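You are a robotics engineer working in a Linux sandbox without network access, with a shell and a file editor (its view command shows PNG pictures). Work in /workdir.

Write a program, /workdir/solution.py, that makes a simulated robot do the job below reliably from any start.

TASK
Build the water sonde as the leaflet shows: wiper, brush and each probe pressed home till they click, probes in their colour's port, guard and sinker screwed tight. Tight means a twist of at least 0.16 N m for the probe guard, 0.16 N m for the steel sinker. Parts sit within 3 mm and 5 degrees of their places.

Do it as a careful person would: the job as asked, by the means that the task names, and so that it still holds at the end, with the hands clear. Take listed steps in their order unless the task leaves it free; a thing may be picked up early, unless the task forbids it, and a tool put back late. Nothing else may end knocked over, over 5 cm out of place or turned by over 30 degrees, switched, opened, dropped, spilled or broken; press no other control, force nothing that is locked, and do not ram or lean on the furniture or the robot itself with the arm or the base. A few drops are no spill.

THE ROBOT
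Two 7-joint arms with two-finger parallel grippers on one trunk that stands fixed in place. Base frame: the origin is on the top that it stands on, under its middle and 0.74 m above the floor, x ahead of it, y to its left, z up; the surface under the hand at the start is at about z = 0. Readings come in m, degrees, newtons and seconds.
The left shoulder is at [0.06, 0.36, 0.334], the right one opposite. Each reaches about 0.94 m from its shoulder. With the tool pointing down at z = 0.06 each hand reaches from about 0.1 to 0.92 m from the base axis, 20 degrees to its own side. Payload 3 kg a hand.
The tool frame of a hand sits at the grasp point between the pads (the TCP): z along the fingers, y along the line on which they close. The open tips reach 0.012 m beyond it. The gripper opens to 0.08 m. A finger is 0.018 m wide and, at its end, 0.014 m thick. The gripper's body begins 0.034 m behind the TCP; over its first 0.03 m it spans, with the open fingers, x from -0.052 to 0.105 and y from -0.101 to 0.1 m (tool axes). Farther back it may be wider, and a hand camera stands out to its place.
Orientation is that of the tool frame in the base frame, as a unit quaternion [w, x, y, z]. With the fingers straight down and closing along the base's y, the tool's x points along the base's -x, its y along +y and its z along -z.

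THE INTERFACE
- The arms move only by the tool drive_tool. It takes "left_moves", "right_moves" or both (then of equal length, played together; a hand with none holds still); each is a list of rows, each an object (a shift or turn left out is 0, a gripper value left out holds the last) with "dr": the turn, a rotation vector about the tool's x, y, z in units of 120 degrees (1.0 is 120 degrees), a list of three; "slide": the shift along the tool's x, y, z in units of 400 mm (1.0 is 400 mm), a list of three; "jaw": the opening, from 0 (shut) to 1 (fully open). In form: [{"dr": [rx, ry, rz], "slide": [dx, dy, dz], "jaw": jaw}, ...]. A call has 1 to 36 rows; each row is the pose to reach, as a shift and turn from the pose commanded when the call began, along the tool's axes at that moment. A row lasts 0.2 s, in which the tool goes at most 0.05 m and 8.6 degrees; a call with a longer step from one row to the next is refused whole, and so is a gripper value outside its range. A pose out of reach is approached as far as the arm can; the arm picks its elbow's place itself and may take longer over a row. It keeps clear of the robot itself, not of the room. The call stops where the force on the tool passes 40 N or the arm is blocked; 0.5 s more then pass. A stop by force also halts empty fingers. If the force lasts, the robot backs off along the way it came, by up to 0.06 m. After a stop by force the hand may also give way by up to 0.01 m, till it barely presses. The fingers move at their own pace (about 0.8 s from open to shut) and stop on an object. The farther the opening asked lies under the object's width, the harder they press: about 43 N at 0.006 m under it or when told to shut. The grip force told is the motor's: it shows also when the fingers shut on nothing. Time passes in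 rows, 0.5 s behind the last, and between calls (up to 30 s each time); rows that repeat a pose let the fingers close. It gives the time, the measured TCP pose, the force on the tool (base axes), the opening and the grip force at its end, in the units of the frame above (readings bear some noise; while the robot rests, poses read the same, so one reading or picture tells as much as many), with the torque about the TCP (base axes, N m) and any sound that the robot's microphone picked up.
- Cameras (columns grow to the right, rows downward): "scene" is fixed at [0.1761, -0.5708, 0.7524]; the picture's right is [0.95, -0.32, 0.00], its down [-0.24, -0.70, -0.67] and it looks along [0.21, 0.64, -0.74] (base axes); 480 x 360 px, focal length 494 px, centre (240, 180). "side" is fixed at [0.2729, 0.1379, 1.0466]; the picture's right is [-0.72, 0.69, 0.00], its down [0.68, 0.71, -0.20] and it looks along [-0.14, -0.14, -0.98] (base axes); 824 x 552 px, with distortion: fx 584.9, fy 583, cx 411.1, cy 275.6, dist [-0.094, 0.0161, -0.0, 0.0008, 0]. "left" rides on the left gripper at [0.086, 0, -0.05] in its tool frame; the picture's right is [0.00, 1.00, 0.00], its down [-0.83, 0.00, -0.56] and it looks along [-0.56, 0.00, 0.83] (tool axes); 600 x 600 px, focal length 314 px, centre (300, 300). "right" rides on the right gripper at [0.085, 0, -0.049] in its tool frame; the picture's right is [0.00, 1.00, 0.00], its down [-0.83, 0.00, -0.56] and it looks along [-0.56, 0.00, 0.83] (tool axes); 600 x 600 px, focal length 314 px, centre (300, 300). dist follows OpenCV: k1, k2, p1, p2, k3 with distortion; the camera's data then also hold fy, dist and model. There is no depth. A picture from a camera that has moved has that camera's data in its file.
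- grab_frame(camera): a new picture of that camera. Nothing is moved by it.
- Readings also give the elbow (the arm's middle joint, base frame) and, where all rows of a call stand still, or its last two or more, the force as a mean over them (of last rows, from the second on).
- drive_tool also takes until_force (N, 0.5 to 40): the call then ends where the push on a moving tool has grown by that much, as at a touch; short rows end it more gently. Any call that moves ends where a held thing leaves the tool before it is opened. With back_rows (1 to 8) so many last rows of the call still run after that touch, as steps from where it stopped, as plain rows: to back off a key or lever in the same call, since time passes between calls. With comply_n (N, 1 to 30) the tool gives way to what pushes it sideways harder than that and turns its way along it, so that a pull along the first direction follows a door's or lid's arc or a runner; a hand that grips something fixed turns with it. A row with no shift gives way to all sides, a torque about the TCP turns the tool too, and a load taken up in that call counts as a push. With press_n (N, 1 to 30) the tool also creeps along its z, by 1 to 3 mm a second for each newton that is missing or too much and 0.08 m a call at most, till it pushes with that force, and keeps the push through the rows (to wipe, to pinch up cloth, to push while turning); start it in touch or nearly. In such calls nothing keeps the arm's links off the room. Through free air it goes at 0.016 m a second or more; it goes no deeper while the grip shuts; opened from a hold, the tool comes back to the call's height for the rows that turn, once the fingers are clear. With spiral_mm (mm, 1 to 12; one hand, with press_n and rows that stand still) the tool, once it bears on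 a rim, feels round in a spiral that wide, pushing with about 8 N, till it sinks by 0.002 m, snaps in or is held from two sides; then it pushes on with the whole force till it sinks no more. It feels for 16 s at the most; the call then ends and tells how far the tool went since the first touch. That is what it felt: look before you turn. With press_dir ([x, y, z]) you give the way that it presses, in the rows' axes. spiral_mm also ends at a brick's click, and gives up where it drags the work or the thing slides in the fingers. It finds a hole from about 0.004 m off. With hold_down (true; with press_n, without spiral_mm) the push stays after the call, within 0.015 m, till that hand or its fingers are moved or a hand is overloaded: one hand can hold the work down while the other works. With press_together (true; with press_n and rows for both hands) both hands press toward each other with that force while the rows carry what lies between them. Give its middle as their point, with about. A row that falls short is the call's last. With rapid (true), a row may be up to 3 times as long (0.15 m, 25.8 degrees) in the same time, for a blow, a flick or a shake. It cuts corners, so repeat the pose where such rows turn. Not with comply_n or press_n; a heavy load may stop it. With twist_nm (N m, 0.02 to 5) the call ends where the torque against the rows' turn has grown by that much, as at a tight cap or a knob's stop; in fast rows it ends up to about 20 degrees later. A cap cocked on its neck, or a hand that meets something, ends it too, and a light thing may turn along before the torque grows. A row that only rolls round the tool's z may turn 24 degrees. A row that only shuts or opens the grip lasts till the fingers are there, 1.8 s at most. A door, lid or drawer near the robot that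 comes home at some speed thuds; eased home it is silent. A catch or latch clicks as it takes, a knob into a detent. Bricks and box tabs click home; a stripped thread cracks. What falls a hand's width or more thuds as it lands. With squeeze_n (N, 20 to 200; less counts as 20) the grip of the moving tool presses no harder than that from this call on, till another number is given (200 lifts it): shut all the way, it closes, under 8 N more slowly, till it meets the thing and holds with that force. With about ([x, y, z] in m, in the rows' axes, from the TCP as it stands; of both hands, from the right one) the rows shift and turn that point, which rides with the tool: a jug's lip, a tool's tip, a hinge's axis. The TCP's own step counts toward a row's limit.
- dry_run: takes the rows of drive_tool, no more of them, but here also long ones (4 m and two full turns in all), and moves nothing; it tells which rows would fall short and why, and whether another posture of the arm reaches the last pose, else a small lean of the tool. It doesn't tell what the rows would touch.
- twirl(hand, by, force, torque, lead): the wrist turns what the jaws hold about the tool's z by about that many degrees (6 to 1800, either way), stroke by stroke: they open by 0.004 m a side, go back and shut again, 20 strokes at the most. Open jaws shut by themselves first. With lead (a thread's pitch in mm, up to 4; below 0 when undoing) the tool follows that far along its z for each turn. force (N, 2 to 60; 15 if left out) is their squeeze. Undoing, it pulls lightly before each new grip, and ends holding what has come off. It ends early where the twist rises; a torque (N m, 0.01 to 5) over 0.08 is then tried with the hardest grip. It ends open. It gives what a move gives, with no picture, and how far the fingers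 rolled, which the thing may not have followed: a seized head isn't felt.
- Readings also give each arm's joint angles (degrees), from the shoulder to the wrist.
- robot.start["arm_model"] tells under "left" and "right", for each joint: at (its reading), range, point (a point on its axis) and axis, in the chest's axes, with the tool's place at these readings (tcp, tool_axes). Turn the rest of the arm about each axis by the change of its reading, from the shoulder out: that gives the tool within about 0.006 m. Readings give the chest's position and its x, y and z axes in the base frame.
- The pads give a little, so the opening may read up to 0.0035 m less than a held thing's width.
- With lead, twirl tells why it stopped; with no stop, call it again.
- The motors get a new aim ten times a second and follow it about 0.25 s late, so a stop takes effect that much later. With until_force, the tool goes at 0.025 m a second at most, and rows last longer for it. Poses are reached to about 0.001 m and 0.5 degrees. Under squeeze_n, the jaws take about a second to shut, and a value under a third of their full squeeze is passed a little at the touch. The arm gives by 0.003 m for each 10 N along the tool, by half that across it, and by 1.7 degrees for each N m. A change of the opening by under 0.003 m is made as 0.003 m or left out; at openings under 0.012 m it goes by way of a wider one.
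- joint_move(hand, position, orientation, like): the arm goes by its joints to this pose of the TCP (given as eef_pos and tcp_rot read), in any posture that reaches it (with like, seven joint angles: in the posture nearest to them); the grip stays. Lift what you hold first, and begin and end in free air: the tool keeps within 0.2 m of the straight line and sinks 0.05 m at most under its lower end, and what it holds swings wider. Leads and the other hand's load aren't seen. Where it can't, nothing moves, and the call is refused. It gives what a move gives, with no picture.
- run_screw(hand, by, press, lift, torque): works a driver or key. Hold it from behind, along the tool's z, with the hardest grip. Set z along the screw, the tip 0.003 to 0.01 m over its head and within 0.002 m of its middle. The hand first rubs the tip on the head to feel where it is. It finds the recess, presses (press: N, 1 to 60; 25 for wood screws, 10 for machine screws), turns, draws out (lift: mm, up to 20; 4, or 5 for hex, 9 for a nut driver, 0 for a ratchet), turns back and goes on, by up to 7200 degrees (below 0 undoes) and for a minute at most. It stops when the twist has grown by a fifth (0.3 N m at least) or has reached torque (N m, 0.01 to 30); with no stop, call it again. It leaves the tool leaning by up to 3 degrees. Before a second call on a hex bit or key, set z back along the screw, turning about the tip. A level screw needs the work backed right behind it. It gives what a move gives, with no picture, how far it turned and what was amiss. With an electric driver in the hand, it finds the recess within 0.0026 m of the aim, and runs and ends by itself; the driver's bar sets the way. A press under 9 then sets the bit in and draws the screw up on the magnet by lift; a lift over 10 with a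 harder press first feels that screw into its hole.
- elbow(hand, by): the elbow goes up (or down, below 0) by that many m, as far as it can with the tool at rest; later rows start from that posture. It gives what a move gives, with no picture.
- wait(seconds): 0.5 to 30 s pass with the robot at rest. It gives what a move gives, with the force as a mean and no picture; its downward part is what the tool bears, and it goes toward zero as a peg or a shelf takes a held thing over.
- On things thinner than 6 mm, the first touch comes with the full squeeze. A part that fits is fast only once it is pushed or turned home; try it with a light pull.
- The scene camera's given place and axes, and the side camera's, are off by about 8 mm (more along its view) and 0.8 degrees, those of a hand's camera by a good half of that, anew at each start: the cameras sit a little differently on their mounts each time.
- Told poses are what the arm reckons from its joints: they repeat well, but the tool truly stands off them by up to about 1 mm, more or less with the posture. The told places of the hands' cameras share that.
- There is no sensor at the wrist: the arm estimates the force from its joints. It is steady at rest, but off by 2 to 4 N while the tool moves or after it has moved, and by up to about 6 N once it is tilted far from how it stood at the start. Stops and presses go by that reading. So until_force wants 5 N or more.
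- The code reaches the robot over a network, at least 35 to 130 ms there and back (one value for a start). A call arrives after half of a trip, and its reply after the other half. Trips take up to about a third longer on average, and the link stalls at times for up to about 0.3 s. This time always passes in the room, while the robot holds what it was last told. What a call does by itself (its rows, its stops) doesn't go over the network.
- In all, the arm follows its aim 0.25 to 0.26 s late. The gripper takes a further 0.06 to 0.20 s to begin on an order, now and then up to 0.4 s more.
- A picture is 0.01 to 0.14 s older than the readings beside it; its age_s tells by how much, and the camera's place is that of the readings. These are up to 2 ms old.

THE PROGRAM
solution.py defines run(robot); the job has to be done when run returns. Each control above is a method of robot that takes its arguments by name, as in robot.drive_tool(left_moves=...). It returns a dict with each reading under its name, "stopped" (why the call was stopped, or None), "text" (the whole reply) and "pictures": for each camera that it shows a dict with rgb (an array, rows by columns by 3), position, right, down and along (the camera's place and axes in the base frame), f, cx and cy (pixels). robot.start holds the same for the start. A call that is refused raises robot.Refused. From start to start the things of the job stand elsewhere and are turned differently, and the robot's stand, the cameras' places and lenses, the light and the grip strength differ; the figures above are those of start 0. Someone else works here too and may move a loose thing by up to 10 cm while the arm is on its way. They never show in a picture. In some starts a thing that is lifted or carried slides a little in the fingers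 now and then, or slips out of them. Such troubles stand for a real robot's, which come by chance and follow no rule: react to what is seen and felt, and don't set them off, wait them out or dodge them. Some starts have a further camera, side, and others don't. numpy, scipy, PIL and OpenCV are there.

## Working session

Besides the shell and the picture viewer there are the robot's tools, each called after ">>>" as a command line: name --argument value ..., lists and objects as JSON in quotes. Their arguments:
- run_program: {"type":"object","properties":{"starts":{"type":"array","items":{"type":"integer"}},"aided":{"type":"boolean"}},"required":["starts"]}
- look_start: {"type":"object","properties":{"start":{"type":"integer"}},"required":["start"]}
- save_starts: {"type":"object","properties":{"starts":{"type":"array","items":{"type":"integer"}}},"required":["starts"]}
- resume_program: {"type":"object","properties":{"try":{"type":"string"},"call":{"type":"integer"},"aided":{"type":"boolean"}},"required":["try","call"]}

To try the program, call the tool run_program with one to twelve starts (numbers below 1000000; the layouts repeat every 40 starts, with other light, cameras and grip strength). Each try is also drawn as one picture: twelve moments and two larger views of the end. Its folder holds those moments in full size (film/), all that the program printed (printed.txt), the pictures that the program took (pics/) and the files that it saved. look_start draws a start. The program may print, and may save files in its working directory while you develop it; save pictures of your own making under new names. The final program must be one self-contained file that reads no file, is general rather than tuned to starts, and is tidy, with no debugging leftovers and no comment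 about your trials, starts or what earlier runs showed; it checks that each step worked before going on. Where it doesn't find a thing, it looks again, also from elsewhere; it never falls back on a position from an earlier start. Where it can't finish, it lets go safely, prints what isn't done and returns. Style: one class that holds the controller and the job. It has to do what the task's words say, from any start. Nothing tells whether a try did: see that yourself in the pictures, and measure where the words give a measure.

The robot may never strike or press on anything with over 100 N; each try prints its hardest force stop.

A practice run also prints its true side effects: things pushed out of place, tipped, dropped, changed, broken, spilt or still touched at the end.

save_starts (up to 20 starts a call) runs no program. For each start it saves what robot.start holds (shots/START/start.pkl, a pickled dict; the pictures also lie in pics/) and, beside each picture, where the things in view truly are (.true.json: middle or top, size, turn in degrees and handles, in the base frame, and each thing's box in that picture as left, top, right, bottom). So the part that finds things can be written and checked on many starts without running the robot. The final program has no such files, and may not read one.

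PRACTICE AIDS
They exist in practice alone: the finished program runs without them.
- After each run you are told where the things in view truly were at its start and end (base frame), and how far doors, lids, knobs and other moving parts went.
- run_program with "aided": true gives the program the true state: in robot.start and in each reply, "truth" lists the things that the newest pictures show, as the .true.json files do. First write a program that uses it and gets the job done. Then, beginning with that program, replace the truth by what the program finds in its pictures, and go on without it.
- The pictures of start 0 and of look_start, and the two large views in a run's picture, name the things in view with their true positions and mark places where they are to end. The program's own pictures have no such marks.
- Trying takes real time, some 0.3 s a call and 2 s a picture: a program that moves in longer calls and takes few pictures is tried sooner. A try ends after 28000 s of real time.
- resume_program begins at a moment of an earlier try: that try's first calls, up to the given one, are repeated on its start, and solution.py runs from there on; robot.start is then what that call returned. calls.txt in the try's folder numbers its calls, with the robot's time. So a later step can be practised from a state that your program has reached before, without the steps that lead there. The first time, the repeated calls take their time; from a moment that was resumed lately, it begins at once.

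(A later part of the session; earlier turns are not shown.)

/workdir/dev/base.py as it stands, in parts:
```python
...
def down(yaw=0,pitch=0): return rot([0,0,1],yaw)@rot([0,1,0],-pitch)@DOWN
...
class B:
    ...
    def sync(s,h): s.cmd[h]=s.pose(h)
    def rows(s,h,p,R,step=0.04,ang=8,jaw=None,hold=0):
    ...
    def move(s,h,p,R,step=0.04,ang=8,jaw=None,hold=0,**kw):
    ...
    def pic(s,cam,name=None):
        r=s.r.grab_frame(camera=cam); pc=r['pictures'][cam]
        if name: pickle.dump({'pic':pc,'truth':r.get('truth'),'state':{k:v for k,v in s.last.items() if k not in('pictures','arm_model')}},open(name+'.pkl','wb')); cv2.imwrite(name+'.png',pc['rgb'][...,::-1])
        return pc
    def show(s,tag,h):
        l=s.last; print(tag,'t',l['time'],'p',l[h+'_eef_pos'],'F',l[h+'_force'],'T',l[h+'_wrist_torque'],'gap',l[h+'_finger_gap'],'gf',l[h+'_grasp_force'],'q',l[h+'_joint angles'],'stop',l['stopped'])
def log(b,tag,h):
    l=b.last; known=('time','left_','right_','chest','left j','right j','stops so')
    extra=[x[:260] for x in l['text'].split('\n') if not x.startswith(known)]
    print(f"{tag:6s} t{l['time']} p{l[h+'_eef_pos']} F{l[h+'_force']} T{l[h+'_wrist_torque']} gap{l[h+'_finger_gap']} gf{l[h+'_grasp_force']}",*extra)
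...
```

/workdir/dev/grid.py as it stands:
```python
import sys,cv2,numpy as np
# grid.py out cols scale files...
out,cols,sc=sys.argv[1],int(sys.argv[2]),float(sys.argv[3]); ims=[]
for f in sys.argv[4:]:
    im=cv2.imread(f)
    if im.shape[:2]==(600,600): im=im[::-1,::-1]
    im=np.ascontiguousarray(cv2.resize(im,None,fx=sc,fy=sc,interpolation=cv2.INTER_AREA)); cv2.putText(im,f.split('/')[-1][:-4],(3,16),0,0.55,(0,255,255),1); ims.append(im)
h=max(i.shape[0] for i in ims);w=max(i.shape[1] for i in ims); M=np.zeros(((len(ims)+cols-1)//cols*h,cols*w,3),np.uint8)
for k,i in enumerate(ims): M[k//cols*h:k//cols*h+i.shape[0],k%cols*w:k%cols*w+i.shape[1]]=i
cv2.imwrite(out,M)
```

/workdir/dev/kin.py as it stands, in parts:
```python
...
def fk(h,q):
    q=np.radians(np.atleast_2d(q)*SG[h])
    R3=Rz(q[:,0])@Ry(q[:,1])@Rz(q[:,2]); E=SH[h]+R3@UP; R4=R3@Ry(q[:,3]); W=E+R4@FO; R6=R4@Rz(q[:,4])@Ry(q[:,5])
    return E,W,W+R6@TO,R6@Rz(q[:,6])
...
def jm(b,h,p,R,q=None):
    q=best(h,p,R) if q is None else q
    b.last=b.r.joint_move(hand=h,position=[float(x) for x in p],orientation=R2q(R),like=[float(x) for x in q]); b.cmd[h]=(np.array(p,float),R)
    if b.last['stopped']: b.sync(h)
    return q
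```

```bash
cd /workdir; cut -c1-200 runs/014_start0/printed.txt
```

```text
time: 224.2
left_eef_pos: [0.2895, 0.0003, 0.2135]
left_tcp_rot: [-0.001, 0.506, 0.862, 0.003]
left_force: [-1.1, 0.3, -1.3]
left_mean force: [-1.23, 0.32, -1.17]
left_wrist_torque: [0.04, -0.06, 0.04]
left_finger_gap: 0.0484
left_grasp_force: 0.1
left_joint angles: [55.2, -9.9, 2.4, 149.4, 0.3, 40.6, -3.5]
left_elbow: [0.073, 0.3358, 0.6591]
right_eef_pos: [0.491, -0.7221, 0.4576]
right_tcp_rot: [0.0, 0.342, 0.94, 0.0]
right_force: [0.2, 1.1, 1.2]
right_mean force: [0.19, 1.14, 1.15]
right_wrist_torque: [-0.28, 0.06, -0.01]
right_finger_gap: 0.0563
right_grasp_force: 0.1
right_joint angles: [51.8, 1.1, -92.4, 100.1, 1.2, 80.0, -0.9]
right_elbow: [0.126, -0.409, 0.6501]
left joints allow a turn about the tool's z of: [210.0, -120.0]
chest position: [0.0001, 0.0001, 0.334]
chest axes: [[1.0, 0.0, 0.0], [0.0, 1.0, 0.0], [0.0, 0.0, 1.0]]
['stopped', 'text', 'time', 'left_eef_pos', 'left_tcp_rot', 'left_force', 'left_mean force', 'left_wrist_torque', 'left_finger_gap', 'left_grasp_force', 'left_joint angles', 'left_elbow', 'right_eef_p
wait 225.2 z 0.2135 F [-1.1, 0.3, -1.4] Tz 0.04 q7 -3.5 gap 0.0484   (-49.0, [0.096, 0.227])
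wait 226.3 z 0.2135 F [-1.2, 0.3, -1.2] Tz 0.04 q7 -3.5 gap 0.0484   (-49.0, [0.096, 0.227])
wait 227.4 z 0.2135 F [-1.2, 0.2, -1.3] Tz 0.04 q7 -3.5 gap 0.0484   (-49.0, [0.096, 0.227])
time: 227.4
left_eef_pos: [0.2895, 0.0003, 0.2135]
left_tcp_rot: [-0.001, 0.506, 0.862, 0.003]
left_force: [-1.2, 0.2, -1.3]
left_mean force: [-1.19, 0.25, -1.29]
left_wrist_torque: [0.06, -0.07, 0.04]
left_finger_gap: 0.0484
left_grasp_force: 0.0
left_joint angles: [55.2, -9.9, 2.4, 149.4, 0.3, 40.6, -3.5]
left_elbow: [0.073, 0.3358, 0.6591]
right_eef_pos: [0.4911, -0.7221, 0.4576]
right_tcp_rot: [0.0, 0.342, 0.94, 0.0]
right_force: [0.2, 1.1, 1.1]
right_mean force: [0.18, 1.15, 1.13]
right_wrist_torque: [-0.29, 0.07, -0.01]
right_finger_gap: 0.0563
right_grasp_force: 0.0
right_joint angles: [51.8, 1.1, -92.4, 100.1, 1.2, 80.0, -0.9]
right_elbow: [0.126, -0.409, 0.6501]
chest position: [0.0001, 0.0001, 0.334]
chest axes: [[1.0, 0.0, 0.0], [0.0, 1.0, 0.0], [0.0, 0.0, 1.0]]
back 228.8 z 0.2132 F [-1.3, -0.9, -0.1] Tz 0.01 q7 89.5 gap 0.0484   (-49.0, [0.096, 0.227])
shut 230.4 z 0.2132 F [-0.4, -3.0, 0.1] Tz 0.02 q7 89.3 gap 0.0313   (-50.0, [0.096, 0.227])
r 232.0 z 0.2128 F [-0.6, 1.2, -0.6] Tz 0.05 q7 -8.6 gap 0.0313   (-150.0, [0.096, 0.227])
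fine 232.8 z 0.2128 F [-1.2, 0.1, 0.4] Tz 0.05 q7 -14.1 gap 0.0313   (-155.0, [0.096, 0.227])
fine 233.6 z 0.2127 F [-1.5, -1.7, 0.7] Tz -0.06 q7 -20.2 gap 0.0313   (-162.0, [0.096, 0.227])
fine 234.4 z 0.2127 F [-1.0, -0.5, -0.2] Tz 0.04 q7 -26.0 gap 0.0313   (-167.0, [0.096, 0.227])
fine 235.2 z 0.2127 F [-0.1, -0.4, -0.3] Tz 0.01 q7 -32.1 gap 0.0313   (-174.0, [0.096, 0.227])
fine 235.9 z 0.2127 F [-0.9, -0.3, 0.0] Tz 0.01 q7 -38.0 gap 0.0313   (-180.0, [0.095, 0.227])
fine 236.7 z 0.2128 F [-1.6, -1.5, 0.0] Tz 0.06 q7 -43.6 gap 0.0313   (175.0, [0.095, 0.226])
fine 237.5 z 0.2128 F [-1.1, -0.8, -0.3] Tz 0.07 q7 -49.7 gap 0.0313   (169.0, [0.095, 0.226])
fine 238.3 z 0.2128 F [-0.9, -0.6, -0.8] Tz 0.04 q7 -55.8 gap 0.0313   (162.0, [0.095, 0.226])
fine 239.1 z 0.2128 F [-1.1, -0.7, -0.5] Tz -0.1 q7 -61.5 gap 0.0313   (157.0, [0.095, 0.226])
fine 239.9 z 0.2127 F [1.1, -2.2, -0.8] Tz 0.05 q7 -67.5 gap 0.0313   (151.0, [0.095, 0.226])
fine 240.7 z 0.2127 F [1.0, -1.8, -0.7] Tz -0.03 q7 -73.3 gap 0.0313   (145.0, [0.095, 0.226])
fine 241.5 z 0.2127 F [1.7, -1.4, -1.1] Tz -0.01 q7 -79.2 gap 0.0313   (139.0, [0.095, 0.226])
fine 242.3 z 0.2127 F [1.7, -1.0, -1.4] Tz 0.02 q7 -85.1 gap 0.0313   (133.0, [0.095, 0.226])
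fine 243.1 z 0.2126 F [2.1, -1.2, -0.2] Tz 0.03 q7 -91.3 gap 0.0313   (127.0, [0.095, 0.226])
fine 243.8 z 0.2126 F [2.2, -0.6, 0.1] Tz 0.04 q7 -97.4 gap 0.0313   (120.0, [0.095, 0.226])
fine 244.6 z 0.2126 F [2.0, -1.4, -0.2] Tz 0.05 q7 -102.8 gap 0.0313   (115.0, [0.095, 0.226])
fine 245.4 z 0.2126 F [1.5, -1.1, 0.4] Tz 0.18 q7 -108.8 gap 0.0313   (109.0, [0.095, 0.226])
fine 246.2 z 0.2126 F [2.4, -2.0, -0.5] Tz 0.3 q7 -114.5 gap 0.0313   (103.0, [0.095, 0.226])
fine 247.0 z 0.2125 F [2.2, -2.9, -0.3] Tz 0.32 q7 -120.4 gap 0.0313   (98.0, [0.095, 0.226])
fine 247.8 z 0.2125 F [3.6, -3.1, -0.4] Tz 0.23 q7 -126.5 gap 0.031   (92.0, [0.095, 0.226])
fine 249.4 z 0.2125 F [-1.8, -1.6, -0.3] Tz 0.75 q7 -131.3 gap 0.031   (92.0, [0.095, 0.226])
fine 250.2 z 0.2127 F [-1.5, -0.4, 0.1] Tz 0.78 q7 -137.5 gap 0.0313   (92.0, [0.095, 0.226])
fine 251.0 z 0.2128 F [-0.9, 0.1, -0.3] Tz 0.49 q7 -143.7 gap 0.0313   (92.0, [0.095, 0.226])
fine 251.8 z 0.2129 F [0.0, -0.2, -0.6] Tz 0.31 q7 -149.8 gap 0.031   (92.0, [0.095, 0.226])
fine 252.5 z 0.213 F [0.4, -1.9, 0.0] Tz 0.9 q7 -154.9 gap 0.0313   (92.0, [0.095, 0.226])
fine 253.3 z 0.2131 F [-0.8, -2.7, 0.3] Tz 0.69 q7 -161.4 gap 0.0313   (92.0, [0.095, 0.226])
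wait 254.4 z 0.2131 F [-1.1, -2.7, 0.3] Tz 0.62 q7 -161.5 gap 0.0313   (92.0, [0.095, 0.226])
wait 255.5 z 0.2131 F [-1.3, -2.7, 0.2] Tz 0.62 q7 -161.5 gap 0.0313   (92.0, [0.095, 0.226])
wait 256.6 z 0.2131 F [-1.1, -2.5, 0.2] Tz 0.59 q7 -161.5 gap 0.0313   (92.0, [0.095, 0.226])
open 258.3 z 0.2127 F [-1.6, -1.7, -0.1] Tz 0.03 q7 -162.4 gap 0.0484   (92.0, [0.095, 0.226])
back 259.9 z 0.2127 F [-0.9, -0.6, 0.5] Tz 0.03 q7 -63.7 gap 0.0484   (92.0, [0.095, 0.226])
shut 261.6 z 0.2127 F [1.2, -2.1, 0.4] Tz 0.01 q7 -63.9 gap 0.031   (92.0, [0.095, 0.226])
fine 262.4 z 0.2127 F [-1.5, -0.6, 0.8] Tz 0.73 q7 -64.4 gap 0.031   (92.0, [0.095, 0.226])
fine 263.1 z 0.2127 F [-1.6, -0.2, 0.0] Tz 0.96 q7 -66.2 gap 0.031   (92.0, [0.095, 0.226])
fine 264.0 z 0.2127 F [-1.4, -1.1, 0.0] Tz 1.0 q7 -68.2 gap 0.0313   (92.0, [0.095, 0.226])
fine 264.8 z 0.2127 F [1.4, -2.5, -0.3] Tz 0.83 q7 -70.1 gap 0.0313   (92.0, [0.095, 0.226])
fine 265.6 z 0.2127 F [2.6, -1.5, 0.0] Tz 0.76 q7 -72.5 gap 0.0313   (92.0, [0.095, 0.226])
fine 266.4 z 0.2127 F [1.5, 0.1, 0.1] Tz 0.59 q7 -74.4 gap 0.0313   (92.0, [0.095, 0.226])
fine 267.2 z 0.2127 F [2.5, -1.4, 0.1] Tz 0.59 q7 -76.5 gap 0.0313   (92.0, [0.095, 0.226])
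fine 268.0 z 0.213 F [1.8, 0.3, -0.2] Tz 0.52 q7 -78.5 gap 0.0313   (92.0, [0.095, 0.226])
open 268.9 z 0.2129 F [-1.3, -0.5, -0.1] Tz 0.07 q7 -79.4 gap 0.0481   (92.0, [0.095, 0.226])
```

```bash
cd /workdir; cat > dev/ex11.py <<'EOF'
def run(robot):
    b=B(robot); np.set_printoptions(precision=4,suppress=True,linewidth=200)
    up={h+'_moves':b.rows(h,[*b.cmd[h][0][:2],0.45],b.cmd[h][1],step=abs(0.45-b.cmd[h][0][2])/4+1e-6) for h in('left','right')}
    b.last=robot.drive_tool(**up); b.sync('left'); b.sync('right'); log(b,'up','right')
    q=np.array([60,0,-100,100,0,80,0.]); E,W,p,R=fk('left',q); jm(b,'left',p[0],R[0],q); b.show('park','left')
    h='right'
    for k,(x,y,yaw) in enumerate([(0.3,-0.5,0),(0.27,-0.25,0),(0.24,-0.02,0),(0.26,0.2,0)]):
        b.move(h,[x,y,0.43],down(yaw,-10),step=0.05); b.show('v',h); log(b,'v',h); b.pic(h,f'v{k}')
    b.pic('scene','scene')
EOF
cat dev/base.py dev/kin.py dev/ex11.py > solution.py
```

```text
(no output)
```

>>> run_program --starts '[49,42,44,48]' --aided true

```text
start 49: the program ran to its end; ended at 12 s after 11 calls; force stops 0; side effects: none; picture: runs/015_start49/film.png
truly, at the start (base frame, m): wiper motor middle [0.269, -0.404, 0.052], turned -74.0 degrees; acidity probe middle [0.303, -0.342, 0.047], turned -74.0 degrees; conductivity probe middle [0.241, -0.308, 0.047], turned -74.0 degrees; oxygen probe middle [0.317, -0.39, 0.047], turned -74.0 degrees; turbidity probe middle [0.255, -0.356, 0.047], turned -74.0 degrees; nitrate probe middle [0.289, -0.294, 0.047], turned -74.0 degrees; wiper brush middle [0.383, -0.382, 0.008], turned -70.0 degrees; probe guard middle [0.403, -0.688, 0.043], turned -82.0 degrees; steel sinker middle [0.248, -0.694, 0.011], turned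 115.0 degrees; vacuum gauge middle [0.4, 0.0, 0.017], turned -90.0 degrees; leaflet middle [0.604, 0.19, 0.133], turned -90.0 degrees; bleed knob middle [0.39, -0.09, 0.01], turned -90.0 degrees; probe block middle [0.279, -0.349, 0.011], turned -74.0 degrees; leaflet middle [0.604, -0.55, 0.133], turned -90.0 degrees; extraction cartridge middle [0.295, -0.063, 0.047], turned -90.0 degrees; extraction cartridge middle [0.295, -0.017, 0.047], turned -90.0 degrees
truly, at the end (base frame, m): wiper motor middle [0.269, -0.404, 0.052], turned -74.0 degrees; acidity probe middle [0.303, -0.342, 0.047], turned -74.0 degrees; conductivity probe middle [0.241, -0.308, 0.047], turned -74.0 degrees; oxygen probe middle [0.317, -0.39, 0.047], turned -74.0 degrees; turbidity probe middle [0.255, -0.356, 0.047], turned -74.0 degrees; nitrate probe middle [0.289, -0.294, 0.047], turned -74.0 degrees; wiper brush middle [0.383, -0.382, 0.008], turned -70.0 degrees; probe guard middle [0.403, -0.688, 0.043], turned -82.0 degrees; steel sinker middle [0.248, -0.694, 0.011], turned 115.0 degrees; extraction cartridge middle [0.295, 0.029, 0.047], turned -90.0 degrees; flow valve middle [0.245, 0.029, 0.025], turned -90.0 degrees; extraction cartridge middle [0.295, -0.017, 0.047], turned -90.0 degrees
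up     t1.4 p[0.3758, -0.415, 0.4504] F[-1.2, -1.1, -1.6] T[0.0, -0.06, -0.03] gap0.0799 gf0.0
park t 5.1 p [0.4912, 0.7223, 0.457] F [1.6, -1.8, 0.9] T [0.16, 0.18, 0.21] gap 0.0799 gf 0.0 q [50.4, -0.1, -90.4, 100.1, -0.1, 79.8, 0.2] stop None
v t 6.3 p [0.3009, -0.4996, 0.4294] F [0.5, 0.6, 0.2] T [0.1, 0.16, 0.18] gap 0.0799 gf 0.1 q [-13.5, -46.5, -9.5, 142.8, -10.1, 92.7, -19.3] stop None
v      t6.3 p[0.3009, -0.4996, 0.4294] F[0.5, 0.6, 0.2] T[0.1, 0.16, 0.18] gap0.0799 gf0.1
v t 8.3 p [0.2704, -0.2494, 0.4297] F [-0.8, -1.9, -0.5] T [0.05, -0.08, -0.06] gap 0.0799 gf 0.0 q [-2.8, -56.8, 17.4, 146.2, 15.3, 99.2, 6.7] stop None
v      t8.3 p[0.2704, -0.2494, 0.4297] F[-0.8, -1.9, -0.5] T[0.05, -0.08, -0.06] gap0.0799 gf0.0
v t 10.1 p [0.2402, -0.0206, 0.4293] F [1.6, -1.1, -0.6] T [0.03, 0.08, 0.06] gap 0.0799 gf 0.0 q [-0.9, -42.8, 43.6, 129.4, 32.9, 93.8, 31.3] stop None
v      t10.1 p[0.2402, -0.0206, 0.4293] F[1.6, -1.1, -0.6] T[0.03, 0.08, 0.06] gap0.0799 gf0.0
v t 12.0 p [0.2604, 0.2004, 0.4298] F [-0.5, -0.3, 1.8] T [-0.08, 0.0, 0.16] gap 0.0799 gf 0.1 q [-49.2, -26.7, 101.1, 91.0, 33.7, 90.7, 49.8] stop None
v      t12.0 p[0.2604, 0.2004, 0.4298] F[-0.5, -0.3, 1.8] T[-0.08, 0.0, 0.16] gap0.0799 gf0.1

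start 42: the program ran to its end; ended at 14 s after 11 calls; force stops 0; side effects: none; picture: runs/015_start42/film.png
truly, at the start (base frame, m): wiper motor middle [0.134, 0.088, 0.052], turned -112.0 degrees; acidity probe middle [0.199, 0.116, 0.047], turned -112.0 degrees; conductivity probe middle [0.171, 0.181, 0.047], turned -112.0 degrees; oxygen probe middle [0.18, 0.07, 0.047], turned -112.0 degrees; turbidity probe middle [0.152, 0.135, 0.047], turned -112.0 degrees; nitrate probe middle [0.217, 0.162, 0.047], turned -112.0 degrees; wiper brush middle [0.367, -0.378, 0.008], turned -130.0 degrees; probe guard middle [0.453, -0.049, 0.043], turned 28.0 degrees; steel sinker middle [0.285, -0.263, 0.011], turned -150.0 degrees; leaflet middle [0.598, -0.118, 0.133], turned -90.0 degrees
truly, at the end (base frame, m): wiper motor middle [0.134, 0.088, 0.052], turned -112.0 degrees; acidity probe middle [0.199, 0.116, 0.047], turned -112.0 degrees; conductivity probe middle [0.171, 0.181, 0.047], turned -112.0 degrees; oxygen probe middle [0.18, 0.07, 0.047], turned -112.0 degrees; turbidity probe middle [0.152, 0.135, 0.047], turned -112.0 degrees; nitrate probe middle [0.217, 0.162, 0.047], turned -112.0 degrees; wiper brush middle [0.367, -0.378, 0.008], turned -130.0 degrees; probe guard middle [0.453, -0.049, 0.043], turned 28.0 degrees; steel sinker middle [0.285, -0.263, 0.011], turned -150.0 degrees; leaflet middle [0.604, 0.64, 0.133], turned -90.0 degrees; extraction cartridge middle [0.295, 0.341, 0.047], turned -90.0 degrees; flow valve middle [0.245, 0.341, 0.025], turned -90.0 degrees; extraction cartridge middle [0.295, 0.387, 0.047], turned -90.0 degrees; probe block middle [0.175, 0.125, 0.011], turned -112.0 degrees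; flow valve middle [0.245, 0.387, 0.025], turned -90.0 degrees
up     t1.4 p[0.5138, -0.4514, 0.4502] F[0.9, 0.2, 0.1] T[0.08, 0.26, -0.12] gap0.0799 gf0.1
park t 5.2 p [0.4909, 0.722, 0.4576] F [-0.3, 0.3, -0.1] T [-0.08, 0.22, 0.04] gap 0.0799 gf 0.0 q [4.9, -0.2, -44.9, 100.2, 0.1, 79.8, -0.1] stop None
v t 7.6 p [0.3012, -0.4997, 0.4299] F [-1.0, -1.1, 1.6] T [0.07, 0.06, -0.01] gap 0.0799 gf 0.0 q [-16.7, -45.9, -7.1, 142.6, -8.8, 92.5, -21.0] stop None
v      t7.6 p[0.3012, -0.4997, 0.4299] F[-1.0, -1.1, 1.6] T[0.07, 0.06, -0.01] gap0.0799 gf0.0
v t 9.6 p [0.2705, -0.2497, 0.4295] F [-0.5, 0.1, 1.1] T [-0.04, -0.03, 0.13] gap 0.0799 gf 0.1 q [-5.6, -57.3, 19.0, 146.0, 16.4, 100.0, 4.8] stop None
v      t9.6 p[0.2705, -0.2497, 0.4295] F[-0.5, 0.1, 1.1] T[-0.04, -0.03, 0.13] gap0.0799 gf0.1
v t 11.4 p [0.2413, -0.0193, 0.4299] F [-1.2, -1.4, 2.1] T [0.07, -0.09, 0.04] gap 0.0799 gf 0.1 q [-5.5, -45.2, 45.9, 128.6, 35.2, 96.1, 28.8] stop None
v      t11.4 p[0.2413, -0.0193, 0.4299] F[-1.2, -1.4, 2.1] T[0.07, -0.09, 0.04] gap0.0799 gf0.1
v t 13.9 p [0.2607, 0.1998, 0.4307] F [-2.4, 0.1, 1.4] T [-0.02, -0.17, 0.08] gap 0.0799 gf 0.0 q [-48.2, -29.1, 98.2, 90.9, 36.4, 91.9, 48.2] stop None
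v      t13.9 p[0.2607, 0.1998, 0.4307] F[-2.4, 0.1, 1.4] T[-0.02, -0.17, 0.08] gap0.0799 gf0.0

start 44: the program ran to its end; ended at 14 s after 11 calls; force stops 0; side effects: none; picture: runs/015_start44/film.png
truly, at the start (base frame, m): wiper motor middle [0.265, 0.188, 0.052], turned -87.0 degrees; acidity probe middle [0.312, 0.24, 0.047], turned -87.0 degrees; conductivity probe middle [0.26, 0.288, 0.047], turned -87.0 degrees; oxygen probe middle [0.315, 0.19, 0.047], turned -87.0 degrees; turbidity probe middle [0.263, 0.238, 0.047], turned -87.0 degrees; nitrate probe middle [0.31, 0.29, 0.047], turned -87.0 degrees; wiper brush middle [0.292, -0.291, 0.008], turned 155.0 degrees; probe guard middle [0.185, -0.171, 0.043], turned 20.0 degrees; steel sinker middle [0.376, -0.227, 0.011], turned 84.0 degrees; leaflet middle [0.511, 0.036, 0.133], turned -97.0 degrees; probe block middle [0.287, 0.239, 0.011], turned -87.0 degrees
truly, at the end (base frame, m): wiper motor middle [0.265, 0.188, 0.052], turned -87.0 degrees; acidity probe middle [0.312, 0.24, 0.047], turned -87.0 degrees; conductivity probe middle [0.26, 0.288, 0.047], turned -87.0 degrees; oxygen probe middle [0.315, 0.19, 0.047], turned -87.0 degrees; turbidity probe middle [0.263, 0.238, 0.047], turned -87.0 degrees; nitrate probe middle [0.31, 0.29, 0.047], turned -87.0 degrees; wiper brush middle [0.292, -0.291, 0.008], turned 155.0 degrees; probe guard middle [0.185, -0.171, 0.043], turned 20.0 degrees; steel sinker middle [0.376, -0.227, 0.011], turned 84.0 degrees; leaflet middle [0.604, 0.74, 0.133], turned -90.0 degrees; probe block middle [0.287, 0.239, 0.011], turned -87.0 degrees
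up     t1.4 p[0.5242, -0.1118, 0.4496] F[0.4, -0.9, 0.9] T[0.06, 0.01, -0.14] gap0.08 gf0.1
park t 5.0 p [0.4905, 0.7226, 0.4575] F [-2.2, 0.0, 0.4] T [0.06, -0.11, 0.09] gap 0.08 gf 0.0 q [47.5, 1.2, -88.2, 99.9, 1.1, 80.2, -0.8] stop None
v t 8.2 p [0.3009, -0.4995, 0.4309] F [-0.8, -1.4, 1.6] T [0.21, -0.03, -0.32] gap 0.08 gf 0.1 q [4.9, -50.0, -21.7, 141.8, -18.0, 96.3, -8.4] stop None
v      t8.2 p[0.3009, -0.4995, 0.4309] F[-0.8, -1.4, 1.6] T[0.21, -0.03, -0.32] gap0.08 gf0.1
v t 10.0 p [0.2704, -0.2488, 0.4302] F [-2.0, -1.6, 0.7] T [0.23, -0.31, -0.11] gap 0.08 gf 0.0 q [14.5, -53.7, 6.5, 146.6, 8.0, 96.6, 18.1] stop None
v      t10.0 p[0.2704, -0.2488, 0.4302] F[-2.0, -1.6, 0.7] T[0.23, -0.31, -0.11] gap0.08 gf0.0
v t 11.8 p [0.241, -0.0196, 0.4301] F [-1.2, 0.3, 1.5] T [-0.04, -0.35, -0.13] gap 0.08 gf 0.0 q [19.9, -33.1, 29.9, 130.4, 22.7, 87.2, 41.8] stop None
v      t11.8 p[0.241, -0.0196, 0.4301] F[-1.2, 0.3, 1.5] T[-0.04, -0.35, -0.13] gap0.08 gf0.0
v t 14.2 p [0.261, 0.1995, 0.4311] F [-0.4, -1.5, 1.4] T [0.19, -0.2, -0.08] gap 0.08 gf 0.1 q [23.2, 12.1, 49.1, 92.9, 0.5, 82.3, 71.7] stop None
v      t14.2 p[0.261, 0.1995, 0.4311] F[-0.4, -1.5, 1.4] T[0.19, -0.2, -0.08] gap0.08 gf0.1

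start 48: the program ran to its end; ended at 13 s after 11 calls; force stops 0; side effects: none; picture: runs/015_start48/film.png
truly, at the start (base frame, m): wiper motor middle [0.199, 0.227, 0.052], turned -120.0 degrees; acidity probe middle [0.268, 0.245, 0.047], turned -120.0 degrees; conductivity probe middle [0.249, 0.314, 0.047], turned -120.0 degrees; oxygen probe middle [0.243, 0.202, 0.047], turned -120.0 degrees; turbidity probe middle [0.224, 0.27, 0.047], turned -120.0 degrees; nitrate probe middle [0.292, 0.289, 0.047], turned -120.0 degrees; wiper brush middle [0.327, -0.224, 0.008], turned -29.0 degrees; probe guard middle [0.144, -0.006, 0.043], turned -147.0 degrees; steel sinker middle [0.493, -0.222, 0.011], turned -131.0 degrees; leaflet middle [0.541, 0.048, 0.133], turned -88.0 degrees; bleed knob middle [0.39, 0.46, 0.01], turned -90.0 degrees; extraction cartridge middle [0.295, 0.441, 0.047], turned -90.0 degrees; vacuum gauge middle [0.4, 0.55, 0.017], turned -90.0 degrees; extraction cartridge middle [0.295, 0.487, 0.047], turned -90.0 degrees; extraction cartridge middle [0.295, 0.533, 0.047], turned -90.0 degrees
truly, at the end (base frame, m): wiper motor middle [0.199, 0.227, 0.052], turned -120.0 degrees; acidity probe middle [0.268, 0.245, 0.047], turned -120.0 degrees; conductivity probe middle [0.249, 0.314, 0.047], turned -120.0 degrees; oxygen probe middle [0.243, 0.202, 0.047], turned -120.0 degrees; turbidity probe middle [0.224, 0.27, 0.047], turned -120.0 degrees; nitrate probe middle [0.292, 0.289, 0.047], turned -120.0 degrees; wiper brush middle [0.327, -0.224, 0.008], turned -29.0 degrees; probe guard middle [0.144, -0.006, 0.043], turned -147.0 degrees; steel sinker middle [0.493, -0.222, 0.011], turned -131.0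 degrees; leaflet middle [0.604, 0.74, 0.133], turned -90.0 degrees; probe block middle [0.246, 0.258, 0.011], turned -120.0 degrees
up     t1.4 p[0.5863, -0.1796, 0.4504] F[0.0, 0.2, -1.6] T[-0.14, 0.02, -0.11] gap0.0799 gf0.1
park t 4.8 p [0.4917, 0.7213, 0.4577] F [-0.1, -0.4, -1.2] T [-0.01, -0.03, -0.03] gap 0.0799 gf 0.0 q [52.1, -0.1, -92.0, 100.0, -0.1, 80.1, -0.2] stop None
v t 7.2 p [0.2989, -0.4992, 0.4287] F [0.4, 0.4, 0.8] T [0.11, -0.03, -0.12] gap 0.0799 gf 0.0 q [-1.8, -48.8, -17.7, 142.6, -15.0, 94.7, -12.2] stop None
v      t7.2 p[0.2989, -0.4992, 0.4287] F[0.4, 0.4, 0.8] T[0.11, -0.03, -0.12] gap0.0799 gf0.0
v t 9.1 p [0.2696, -0.2496, 0.4298] F [1.1, -0.2, 0.4] T [0.22, -0.02, 0.07] gap 0.0799 gf 0.0 q [7.9, -54.7, 10.7, 146.6, 10.8, 97.5, 14.2] stop None
v      t9.1 p[0.2696, -0.2496, 0.4298] F[1.1, -0.2, 0.4] T[0.22, -0.02, 0.07] gap0.0799 gf0.0
v t 10.8 p [0.2404, -0.0196, 0.4297] F [0.0, -0.1, 0.5] T [-0.05, -0.18, 0.03] gap 0.0799 gf 0.1 q [11.8, -36.1, 35.6, 130.2, 26.6, 89.1, 38.3] stop None
v      t10.8 p[0.2404, -0.0196, 0.4297] F[0.0, -0.1, 0.5] T[-0.05, -0.18, 0.03] gap0.0799 gf0.1
v t 12.5 p [0.2604, 0.2006, 0.4295] F [0.1, -0.1, -0.3] T [0.03, -0.03, -0.13] gap 0.0799 gf 0.0 q [14.3, 15.5, 60.4, 92.8, -3.7, 82.4, 74.9] stop None
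v      t12.5 p[0.2604, 0.2006, 0.4295] F[0.1, -0.1, -0.3] T[0.03, -0.03, -0.13] gap0.0799 gf0.0
```

```bash
cd /workdir; ls -la --time-style=full-iso runs | tail -5; cat runs/015*/printed.txt | cut -c1-250
```

```text
drwxr-xr-x  3 agent agent 4096 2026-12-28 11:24:06.783932295 +0000 014_start0
drwxr-xr-x  4 agent agent 4096 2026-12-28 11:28:06.187941045 +0000 015_start42
drwxr-xr-x  4 agent agent 4096 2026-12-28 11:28:05.923941035 +0000 015_start44
drwxr-xr-x  4 agent agent 4096 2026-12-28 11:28:02.167940898 +0000 015_start48
drwxr-xr-x  4 agent agent 4096 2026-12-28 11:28:00.419940834 +0000 015_start49
up     t1.4 p[0.5138, -0.4514, 0.4502] F[0.9, 0.2, 0.1] T[0.08, 0.26, -0.12] gap0.0799 gf0.1
park t 5.2 p [0.4909, 0.722, 0.4576] F [-0.3, 0.3, -0.1] T [-0.08, 0.22, 0.04] gap 0.0799 gf 0.0 q [4.9, -0.2, -44.9, 100.2, 0.1, 79.8, -0.1] stop None
v t 7.6 p [0.3012, -0.4997, 0.4299] F [-1.0, -1.1, 1.6] T [0.07, 0.06, -0.01] gap 0.0799 gf 0.0 q [-16.7, -45.9, -7.1, 142.6, -8.8, 92.5, -21.0] stop None
v      t7.6 p[0.3012, -0.4997, 0.4299] F[-1.0, -1.1, 1.6] T[0.07, 0.06, -0.01] gap0.0799 gf0.0
v t 9.6 p [0.2705, -0.2497, 0.4295] F [-0.5, 0.1, 1.1] T [-0.04, -0.03, 0.13] gap 0.0799 gf 0.1 q [-5.6, -57.3, 19.0, 146.0, 16.4, 100.0, 4.8] stop None
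v      t9.6 p[0.2705, -0.2497, 0.4295] F[-0.5, 0.1, 1.1] T[-0.04, -0.03, 0.13] gap0.0799 gf0.1
v t 11.4 p [0.2413, -0.0193, 0.4299] F [-1.2, -1.4, 2.1] T [0.07, -0.09, 0.04] gap 0.0799 gf 0.1 q [-5.5, -45.2, 45.9, 128.6, 35.2, 96.1, 28.8] stop None
v      t11.4 p[0.2413, -0.0193, 0.4299] F[-1.2, -1.4, 2.1] T[0.07, -0.09, 0.04] gap0.0799 gf0.1
v t 13.9 p [0.2607, 0.1998, 0.4307] F [-2.4, 0.1, 1.4] T [-0.02, -0.17, 0.08] gap 0.0799 gf 0.0 q [-48.2, -29.1, 98.2, 90.9, 36.4, 91.9, 48.2] stop None
v      t13.9 p[0.2607, 0.1998, 0.4307] F[-2.4, 0.1, 1.4] T[-0.02, -0.17, 0.08] gap0.0799 gf0.0
up     t1.4 p[0.5242, -0.1118, 0.4496] F[0.4, -0.9, 0.9] T[0.06, 0.01, -0.14] gap0.08 gf0.1
park t 5.0 p [0.4905, 0.7226, 0.4575] F [-2.2, 0.0, 0.4] T [0.06, -0.11, 0.09] gap 0.08 gf 0.0 q [47.5, 1.2, -88.2, 99.9, 1.1, 80.2, -0.8] stop None
v t 8.2 p [0.3009, -0.4995, 0.4309] F [-0.8, -1.4, 1.6] T [0.21, -0.03, -0.32] gap 0.08 gf 0.1 q [4.9, -50.0, -21.7, 141.8, -18.0, 96.3, -8.4] stop None
v      t8.2 p[0.3009, -0.4995, 0.4309] F[-0.8, -1.4, 1.6] T[0.21, -0.03, -0.32] gap0.08 gf0.1
v t 10.0 p [0.2704, -0.2488, 0.4302] F [-2.0, -1.6, 0.7] T [0.23, -0.31, -0.11] gap 0.08 gf 0.0 q [14.5, -53.7, 6.5, 146.6, 8.0, 96.6, 18.1] stop None
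v      t10.0 p[0.2704, -0.2488, 0.4302] F[-2.0, -1.6, 0.7] T[0.23, -0.31, -0.11] gap0.08 gf0.0
v t 11.8 p [0.241, -0.0196, 0.4301] F [-1.2, 0.3, 1.5] T [-0.04, -0.35, -0.13] gap 0.08 gf 0.0 q [19.9, -33.1, 29.9, 130.4, 22.7, 87.2, 41.8] stop None
v      t11.8 p[0.241, -0.0196, 0.4301] F[-1.2, 0.3, 1.5] T[-0.04, -0.35, -0.13] gap0.08 gf0.0
v t 14.2 p [0.261, 0.1995, 0.4311] F [-0.4, -1.5, 1.4] T [0.19, -0.2, -0.08] gap 0.08 gf 0.1 q [23.2, 12.1, 49.1, 92.9, 0.5, 82.3, 71.7] stop None
v      t14.2 p[0.261, 0.1995, 0.4311] F[-0.4, -1.5, 1.4] T[0.19, -0.2, -0.08] gap0.08 gf0.1
up     t1.4 p[0.5863, -0.1796, 0.4504] F[0.0, 0.2, -1.6] T[-0.14, 0.02, -0.11] gap0.0799 gf0.1
park t 4.8 p [0.4917, 0.7213, 0.4577] F [-0.1, -0.4, -1.2] T [-0.01, -0.03, -0.03] gap 0.0799 gf 0.0 q [52.1, -0.1, -92.0, 100.0, -0.1, 80.1, -0.2] stop None
v t 7.2 p [0.2989, -0.4992, 0.4287] F [0.4, 0.4, 0.8] T [0.11, -0.03, -0.12] gap 0.0799 gf 0.0 q [-1.8, -48.8, -17.7, 142.6, -15.0, 94.7, -12.2] stop None
v      t7.2 p[0.2989, -0.4992, 0.4287] F[0.4, 0.4, 0.8] T[0.11, -0.03, -0.12] gap0.0799 gf0.0
v t 9.1 p [0.2696, -0.2496, 0.4298] F [1.1, -0.2, 0.4] T [0.22, -0.02, 0.07] gap 0.0799 gf 0.0 q [7.9, -54.7, 10.7, 146.6, 10.8, 97.5, 14.2] stop None
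v      t9.1 p[0.2696, -0.2496, 0.4298] F[1.1, -0.2, 0.4] T[0.22, -0.02, 0.07] gap0.0799 gf0.0
v t 10.8 p [0.2404, -0.0196, 0.4297] F [0.0, -0.1, 0.5] T [-0.05, -0.18, 0.03] gap 0.0799 gf 0.1 q [11.8, -36.1, 35.6, 130.2, 26.6, 89.1, 38.3] stop None
v      t10.8 p[0.2404, -0.0196, 0.4297] F[0.0, -0.1, 0.5] T[-0.05, -0.18, 0.03] gap0.0799 gf0.1
v t 12.5 p [0.2604, 0.2006, 0.4295] F [0.1, -0.1, -0.3] T [0.03, -0.03, -0.13] gap 0.0799 gf 0.0 q [14.3, 15.5, 60.4, 92.8, -3.7, 82.4, 74.9] stop None
v      t12.5 p[0.2604, 0.2006, 0.4295] F[0.1, -0.1, -0.3] T[0.03, -0.03, -0.13] gap0.0799 gf0.0
up     t1.4 p[0.3758, -0.415, 0.4504] F[-1.2, -1.1, -1.6] T[0.0, -0.06, -0.03] gap0.0799 gf0.0
park t 5.1 p [0.4912, 0.7223, 0.457] F [1.6, -1.8, 0.9] T [0.16, 0.18, 0.21] gap 0.0799 gf 0.0 q [50.4, -0.1, -90.4, 100.1, -0.1, 79.8, 0.2] stop None
v t 6.3 p [0.3009, -0.4996, 0.4294] F [0.5, 0.6, 0.2] T [0.1, 0.16, 0.18] gap 0.0799 gf 0.1 q [-13.5, -46.5, -9.5, 142.8, -10.1, 92.7, -19.3] stop None
v      t6.3 p[0.3009, -0.4996, 0.4294] F[0.5, 0.6, 0.2] T[0.1, 0.16, 0.18] gap0.0799 gf0.1
v t 8.3 p [0.2704, -0.2494, 0.4297] F [-0.8, -1.9, -0.5] T [0.05, -0.08, -0.06] gap 0.0799 gf 0.0 q [-2.8, -56.8, 17.4, 146.2, 15.3, 99.2, 6.7] stop None
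v      t8.3 p[0.2704, -0.2494, 0.4297] F[-0.8, -1.9, -0.5] T[0.05, -0.08, -0.06] gap0.0799 gf0.0
v t 10.1 p [0.2402, -0.0206, 0.4293] F [1.6, -1.1, -0.6] T [0.03, 0.08, 0.06] gap 0.0799 gf 0.0 q [-0.9, -42.8, 43.6, 129.4, 32.9, 93.8, 31.3] stop None
v      t10.1 p[0.2402, -0.0206, 0.4293] F[1.6, -1.1, -0.6] T[0.03, 0.08, 0.06] gap0.0799 gf0.0
v t 12.0 p [0.2604, 0.2004, 0.4298] F [-0.5, -0.3, 1.8] T [-0.08, 0.0, 0.16] gap 0.0799 gf 0.1 q [-49.2, -26.7, 101.1, 91.0, 33.7, 90.7, 49.8] stop None
v      t12.0 p[0.2604, 0.2004, 0.4298] F[-0.5, -0.3, 1.8] T[-0.08, 0.0, 0.16] gap0.0799 gf0.1
```

```bash
cd /workdir; python dev/grid.py /tmp/g.png 4 0.66 runs/015_start42/v?.png runs/015_start48/v?.png runs/015_start49/v?.png
```

```text
(no output)
```

View /tmp/g.png

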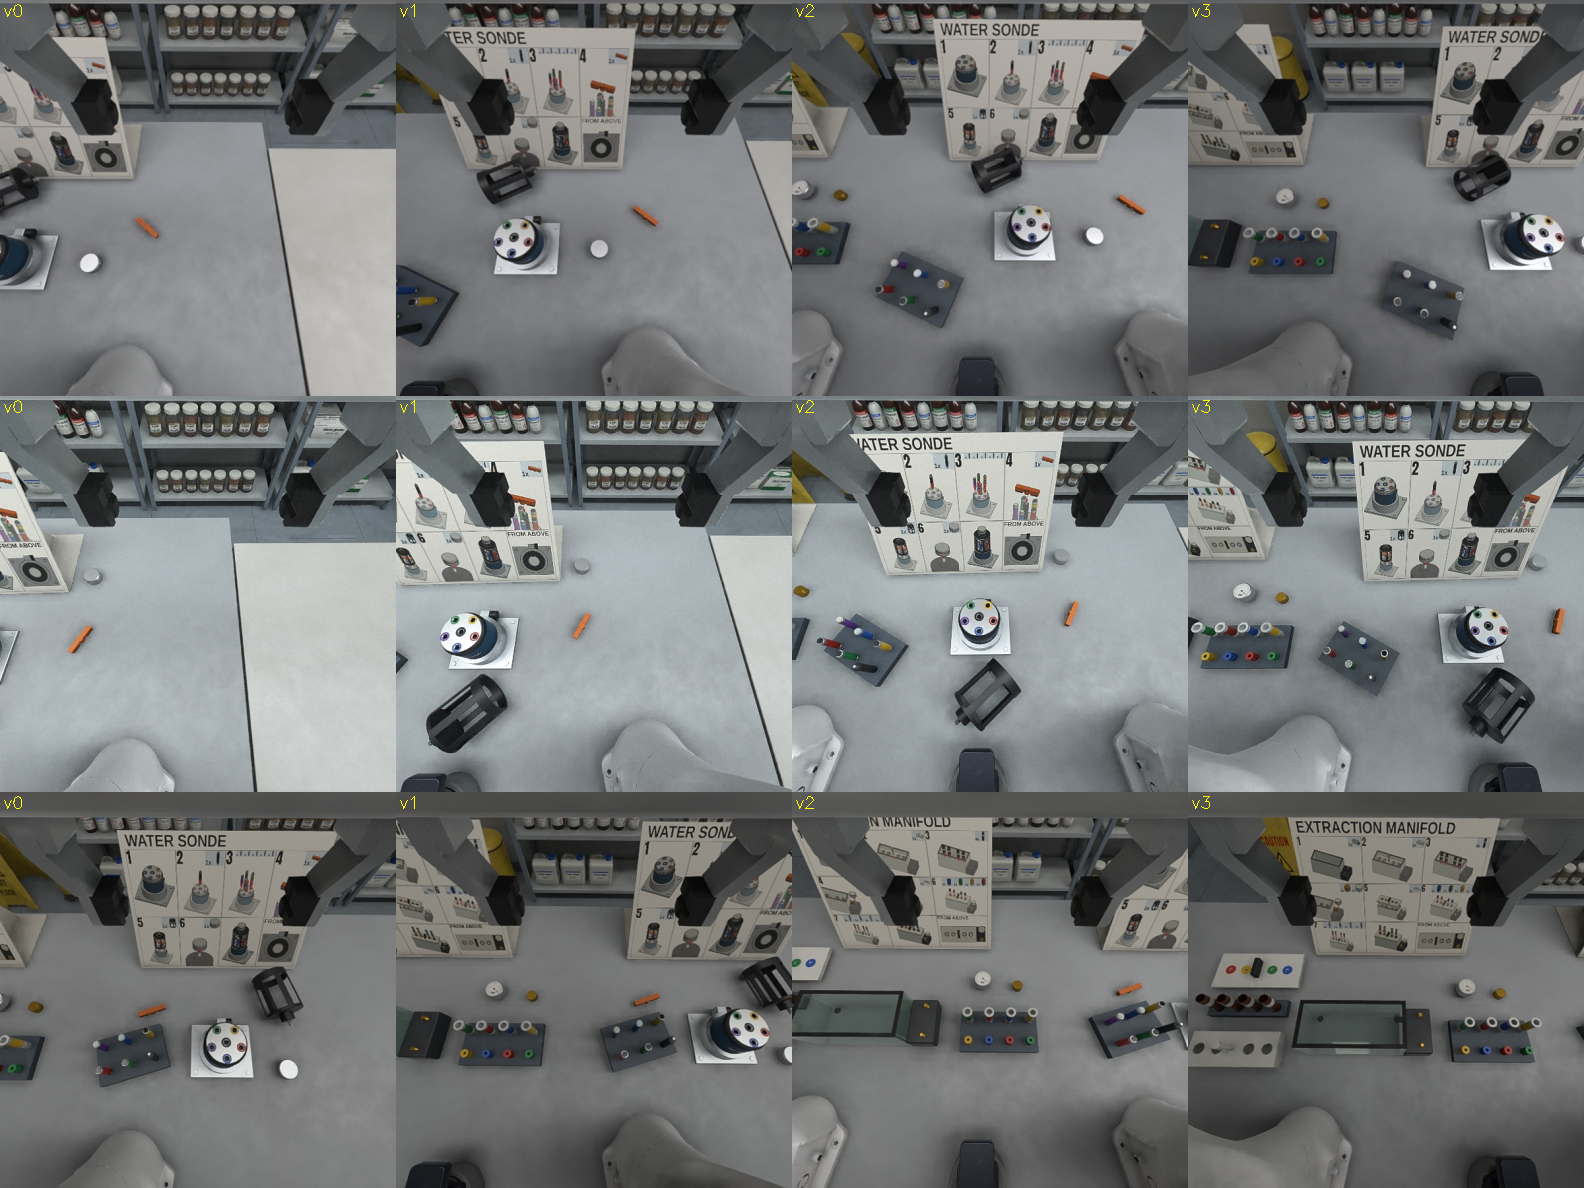

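```bash
cd /workdir; ls runs/00[4-9]_start0/*.png runs/01[0-2]_start0/*.png | tr '\n' ' '; python dev/grid.py /tmp/g.png 3 0.9 runs/006_start0/rack8.png runs/010_start0/b_pre.png runs/010_start0/b_held.png runs/010_start0/g_up.png runs/010_start0/g_held.png runs/011_start0/s_held.png
```

```text
runs/004_start0/film.png runs/004_start0/leaf0.png runs/004_start0/leaf1.png runs/004_start0/leaf2.png runs/004_start0/v0.png runs/004_start0/v1.png runs/004_start0/v2.png runs/004_start0/v3.png runs/004_start0/v4.png runs/004_start0/v5.png runs/004_start0/v6.png runs/005_start0/cright0.png runs/005_start0/cright1.png runs/005_start0/cright2.png runs/005_start0/cright3.png runs/005_start0/cright4.png runs/005_start0/cright5.png runs/005_start0/cright6.png runs/005_start0/cright7.png runs/005_start0/film.png runs/006_start0/brush20.png runs/006_start0/cleft12.png runs/006_start0/cleft13.png runs/006_start0/cleft14.png runs/006_start0/cleft15.png runs/006_start0/cleft16.png runs/006_start0/cleft17.png runs/006_start0/cleft18.png runs/006_start0/cleft19.png runs/006_start0/cright0.png runs/006_start0/cright1.png runs/006_start0/cright2.png runs/006_start0/cright3.png runs/006_start0/cright4.png runs/006_start0/cright5.png runs/006_start0/cright6.png runs/006_start0/cright7.png runs/006_start0/film.png runs/006_start0/guard10.png runs/006_start0/guard11.png runs/006_start0/guard9.png runs/006_start0/rack8.png runs/006_start0/sceneleft.png runs/006_start0/sceneright.png runs/006_start0/sideleft.png runs/006_start0/sideright.png runs/006_start0/sinker21.png runs/007_start0/film.png runs/007_start0/held_aci.png runs/007_start0/held_con.png runs/007_start0/held_nit.png runs/007_start0/held_oxy.png runs/007_start0/held_tur.png runs/007_start0/held_wip.png runs/007_start0/in_aci.png runs/007_start0/in_con.png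 runs/007_start0/in_nit.png runs/007_start0/in_oxy.png runs/007_start0/in_tur.png runs/007_start0/in_wip.png runs/007_start0/over_aci.png runs/007_start0/over_con.png runs/007_start0/over_nit.png runs/007_start0/over_oxy.png runs/007_start0/over_tur.png runs/007_start0/over_wip.png runs/007_start0/pre_aci.png runs/007_start0/pre_con.png runs/007_start0/pre_nit.png runs/007_start0/pre_oxy.png runs/007_start0/pre_tur.png runs/007_start0/pre_wip.png runs/008_start0/film.png runs/008_start0/g_at.png runs/008_start0/g_lift.png runs/008_start0/g_pre.png runs/008_start0/g_turn.png runs/008_start0/g_turn_s.png runs/008_start0/g_up.png runs/009_start0/b_held.png runs/009_start0/b_on.png runs/009_start0/b_over.png runs/009_start0/b_pre.png runs/009_start0/film.png runs/010_start0/b_held.png runs/010_start0/b_on.png runs/010_start0/b_over.png runs/010_start0/b_pre.png runs/010_start0/film.png runs/010_start0/g_held.png runs/010_start0/g_on.png runs/010_start0/g_over.png runs/010_start0/g_up.png runs/011_start0/film.png runs/011_start0/s_held.png runs/011_start0/s_on.png runs/011_start0/s_over.png runs/011_start0/s_pre.png runs/011_start0/s_top.png runs/012_start0/film.png runs/012_start0/s_top.png 
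```

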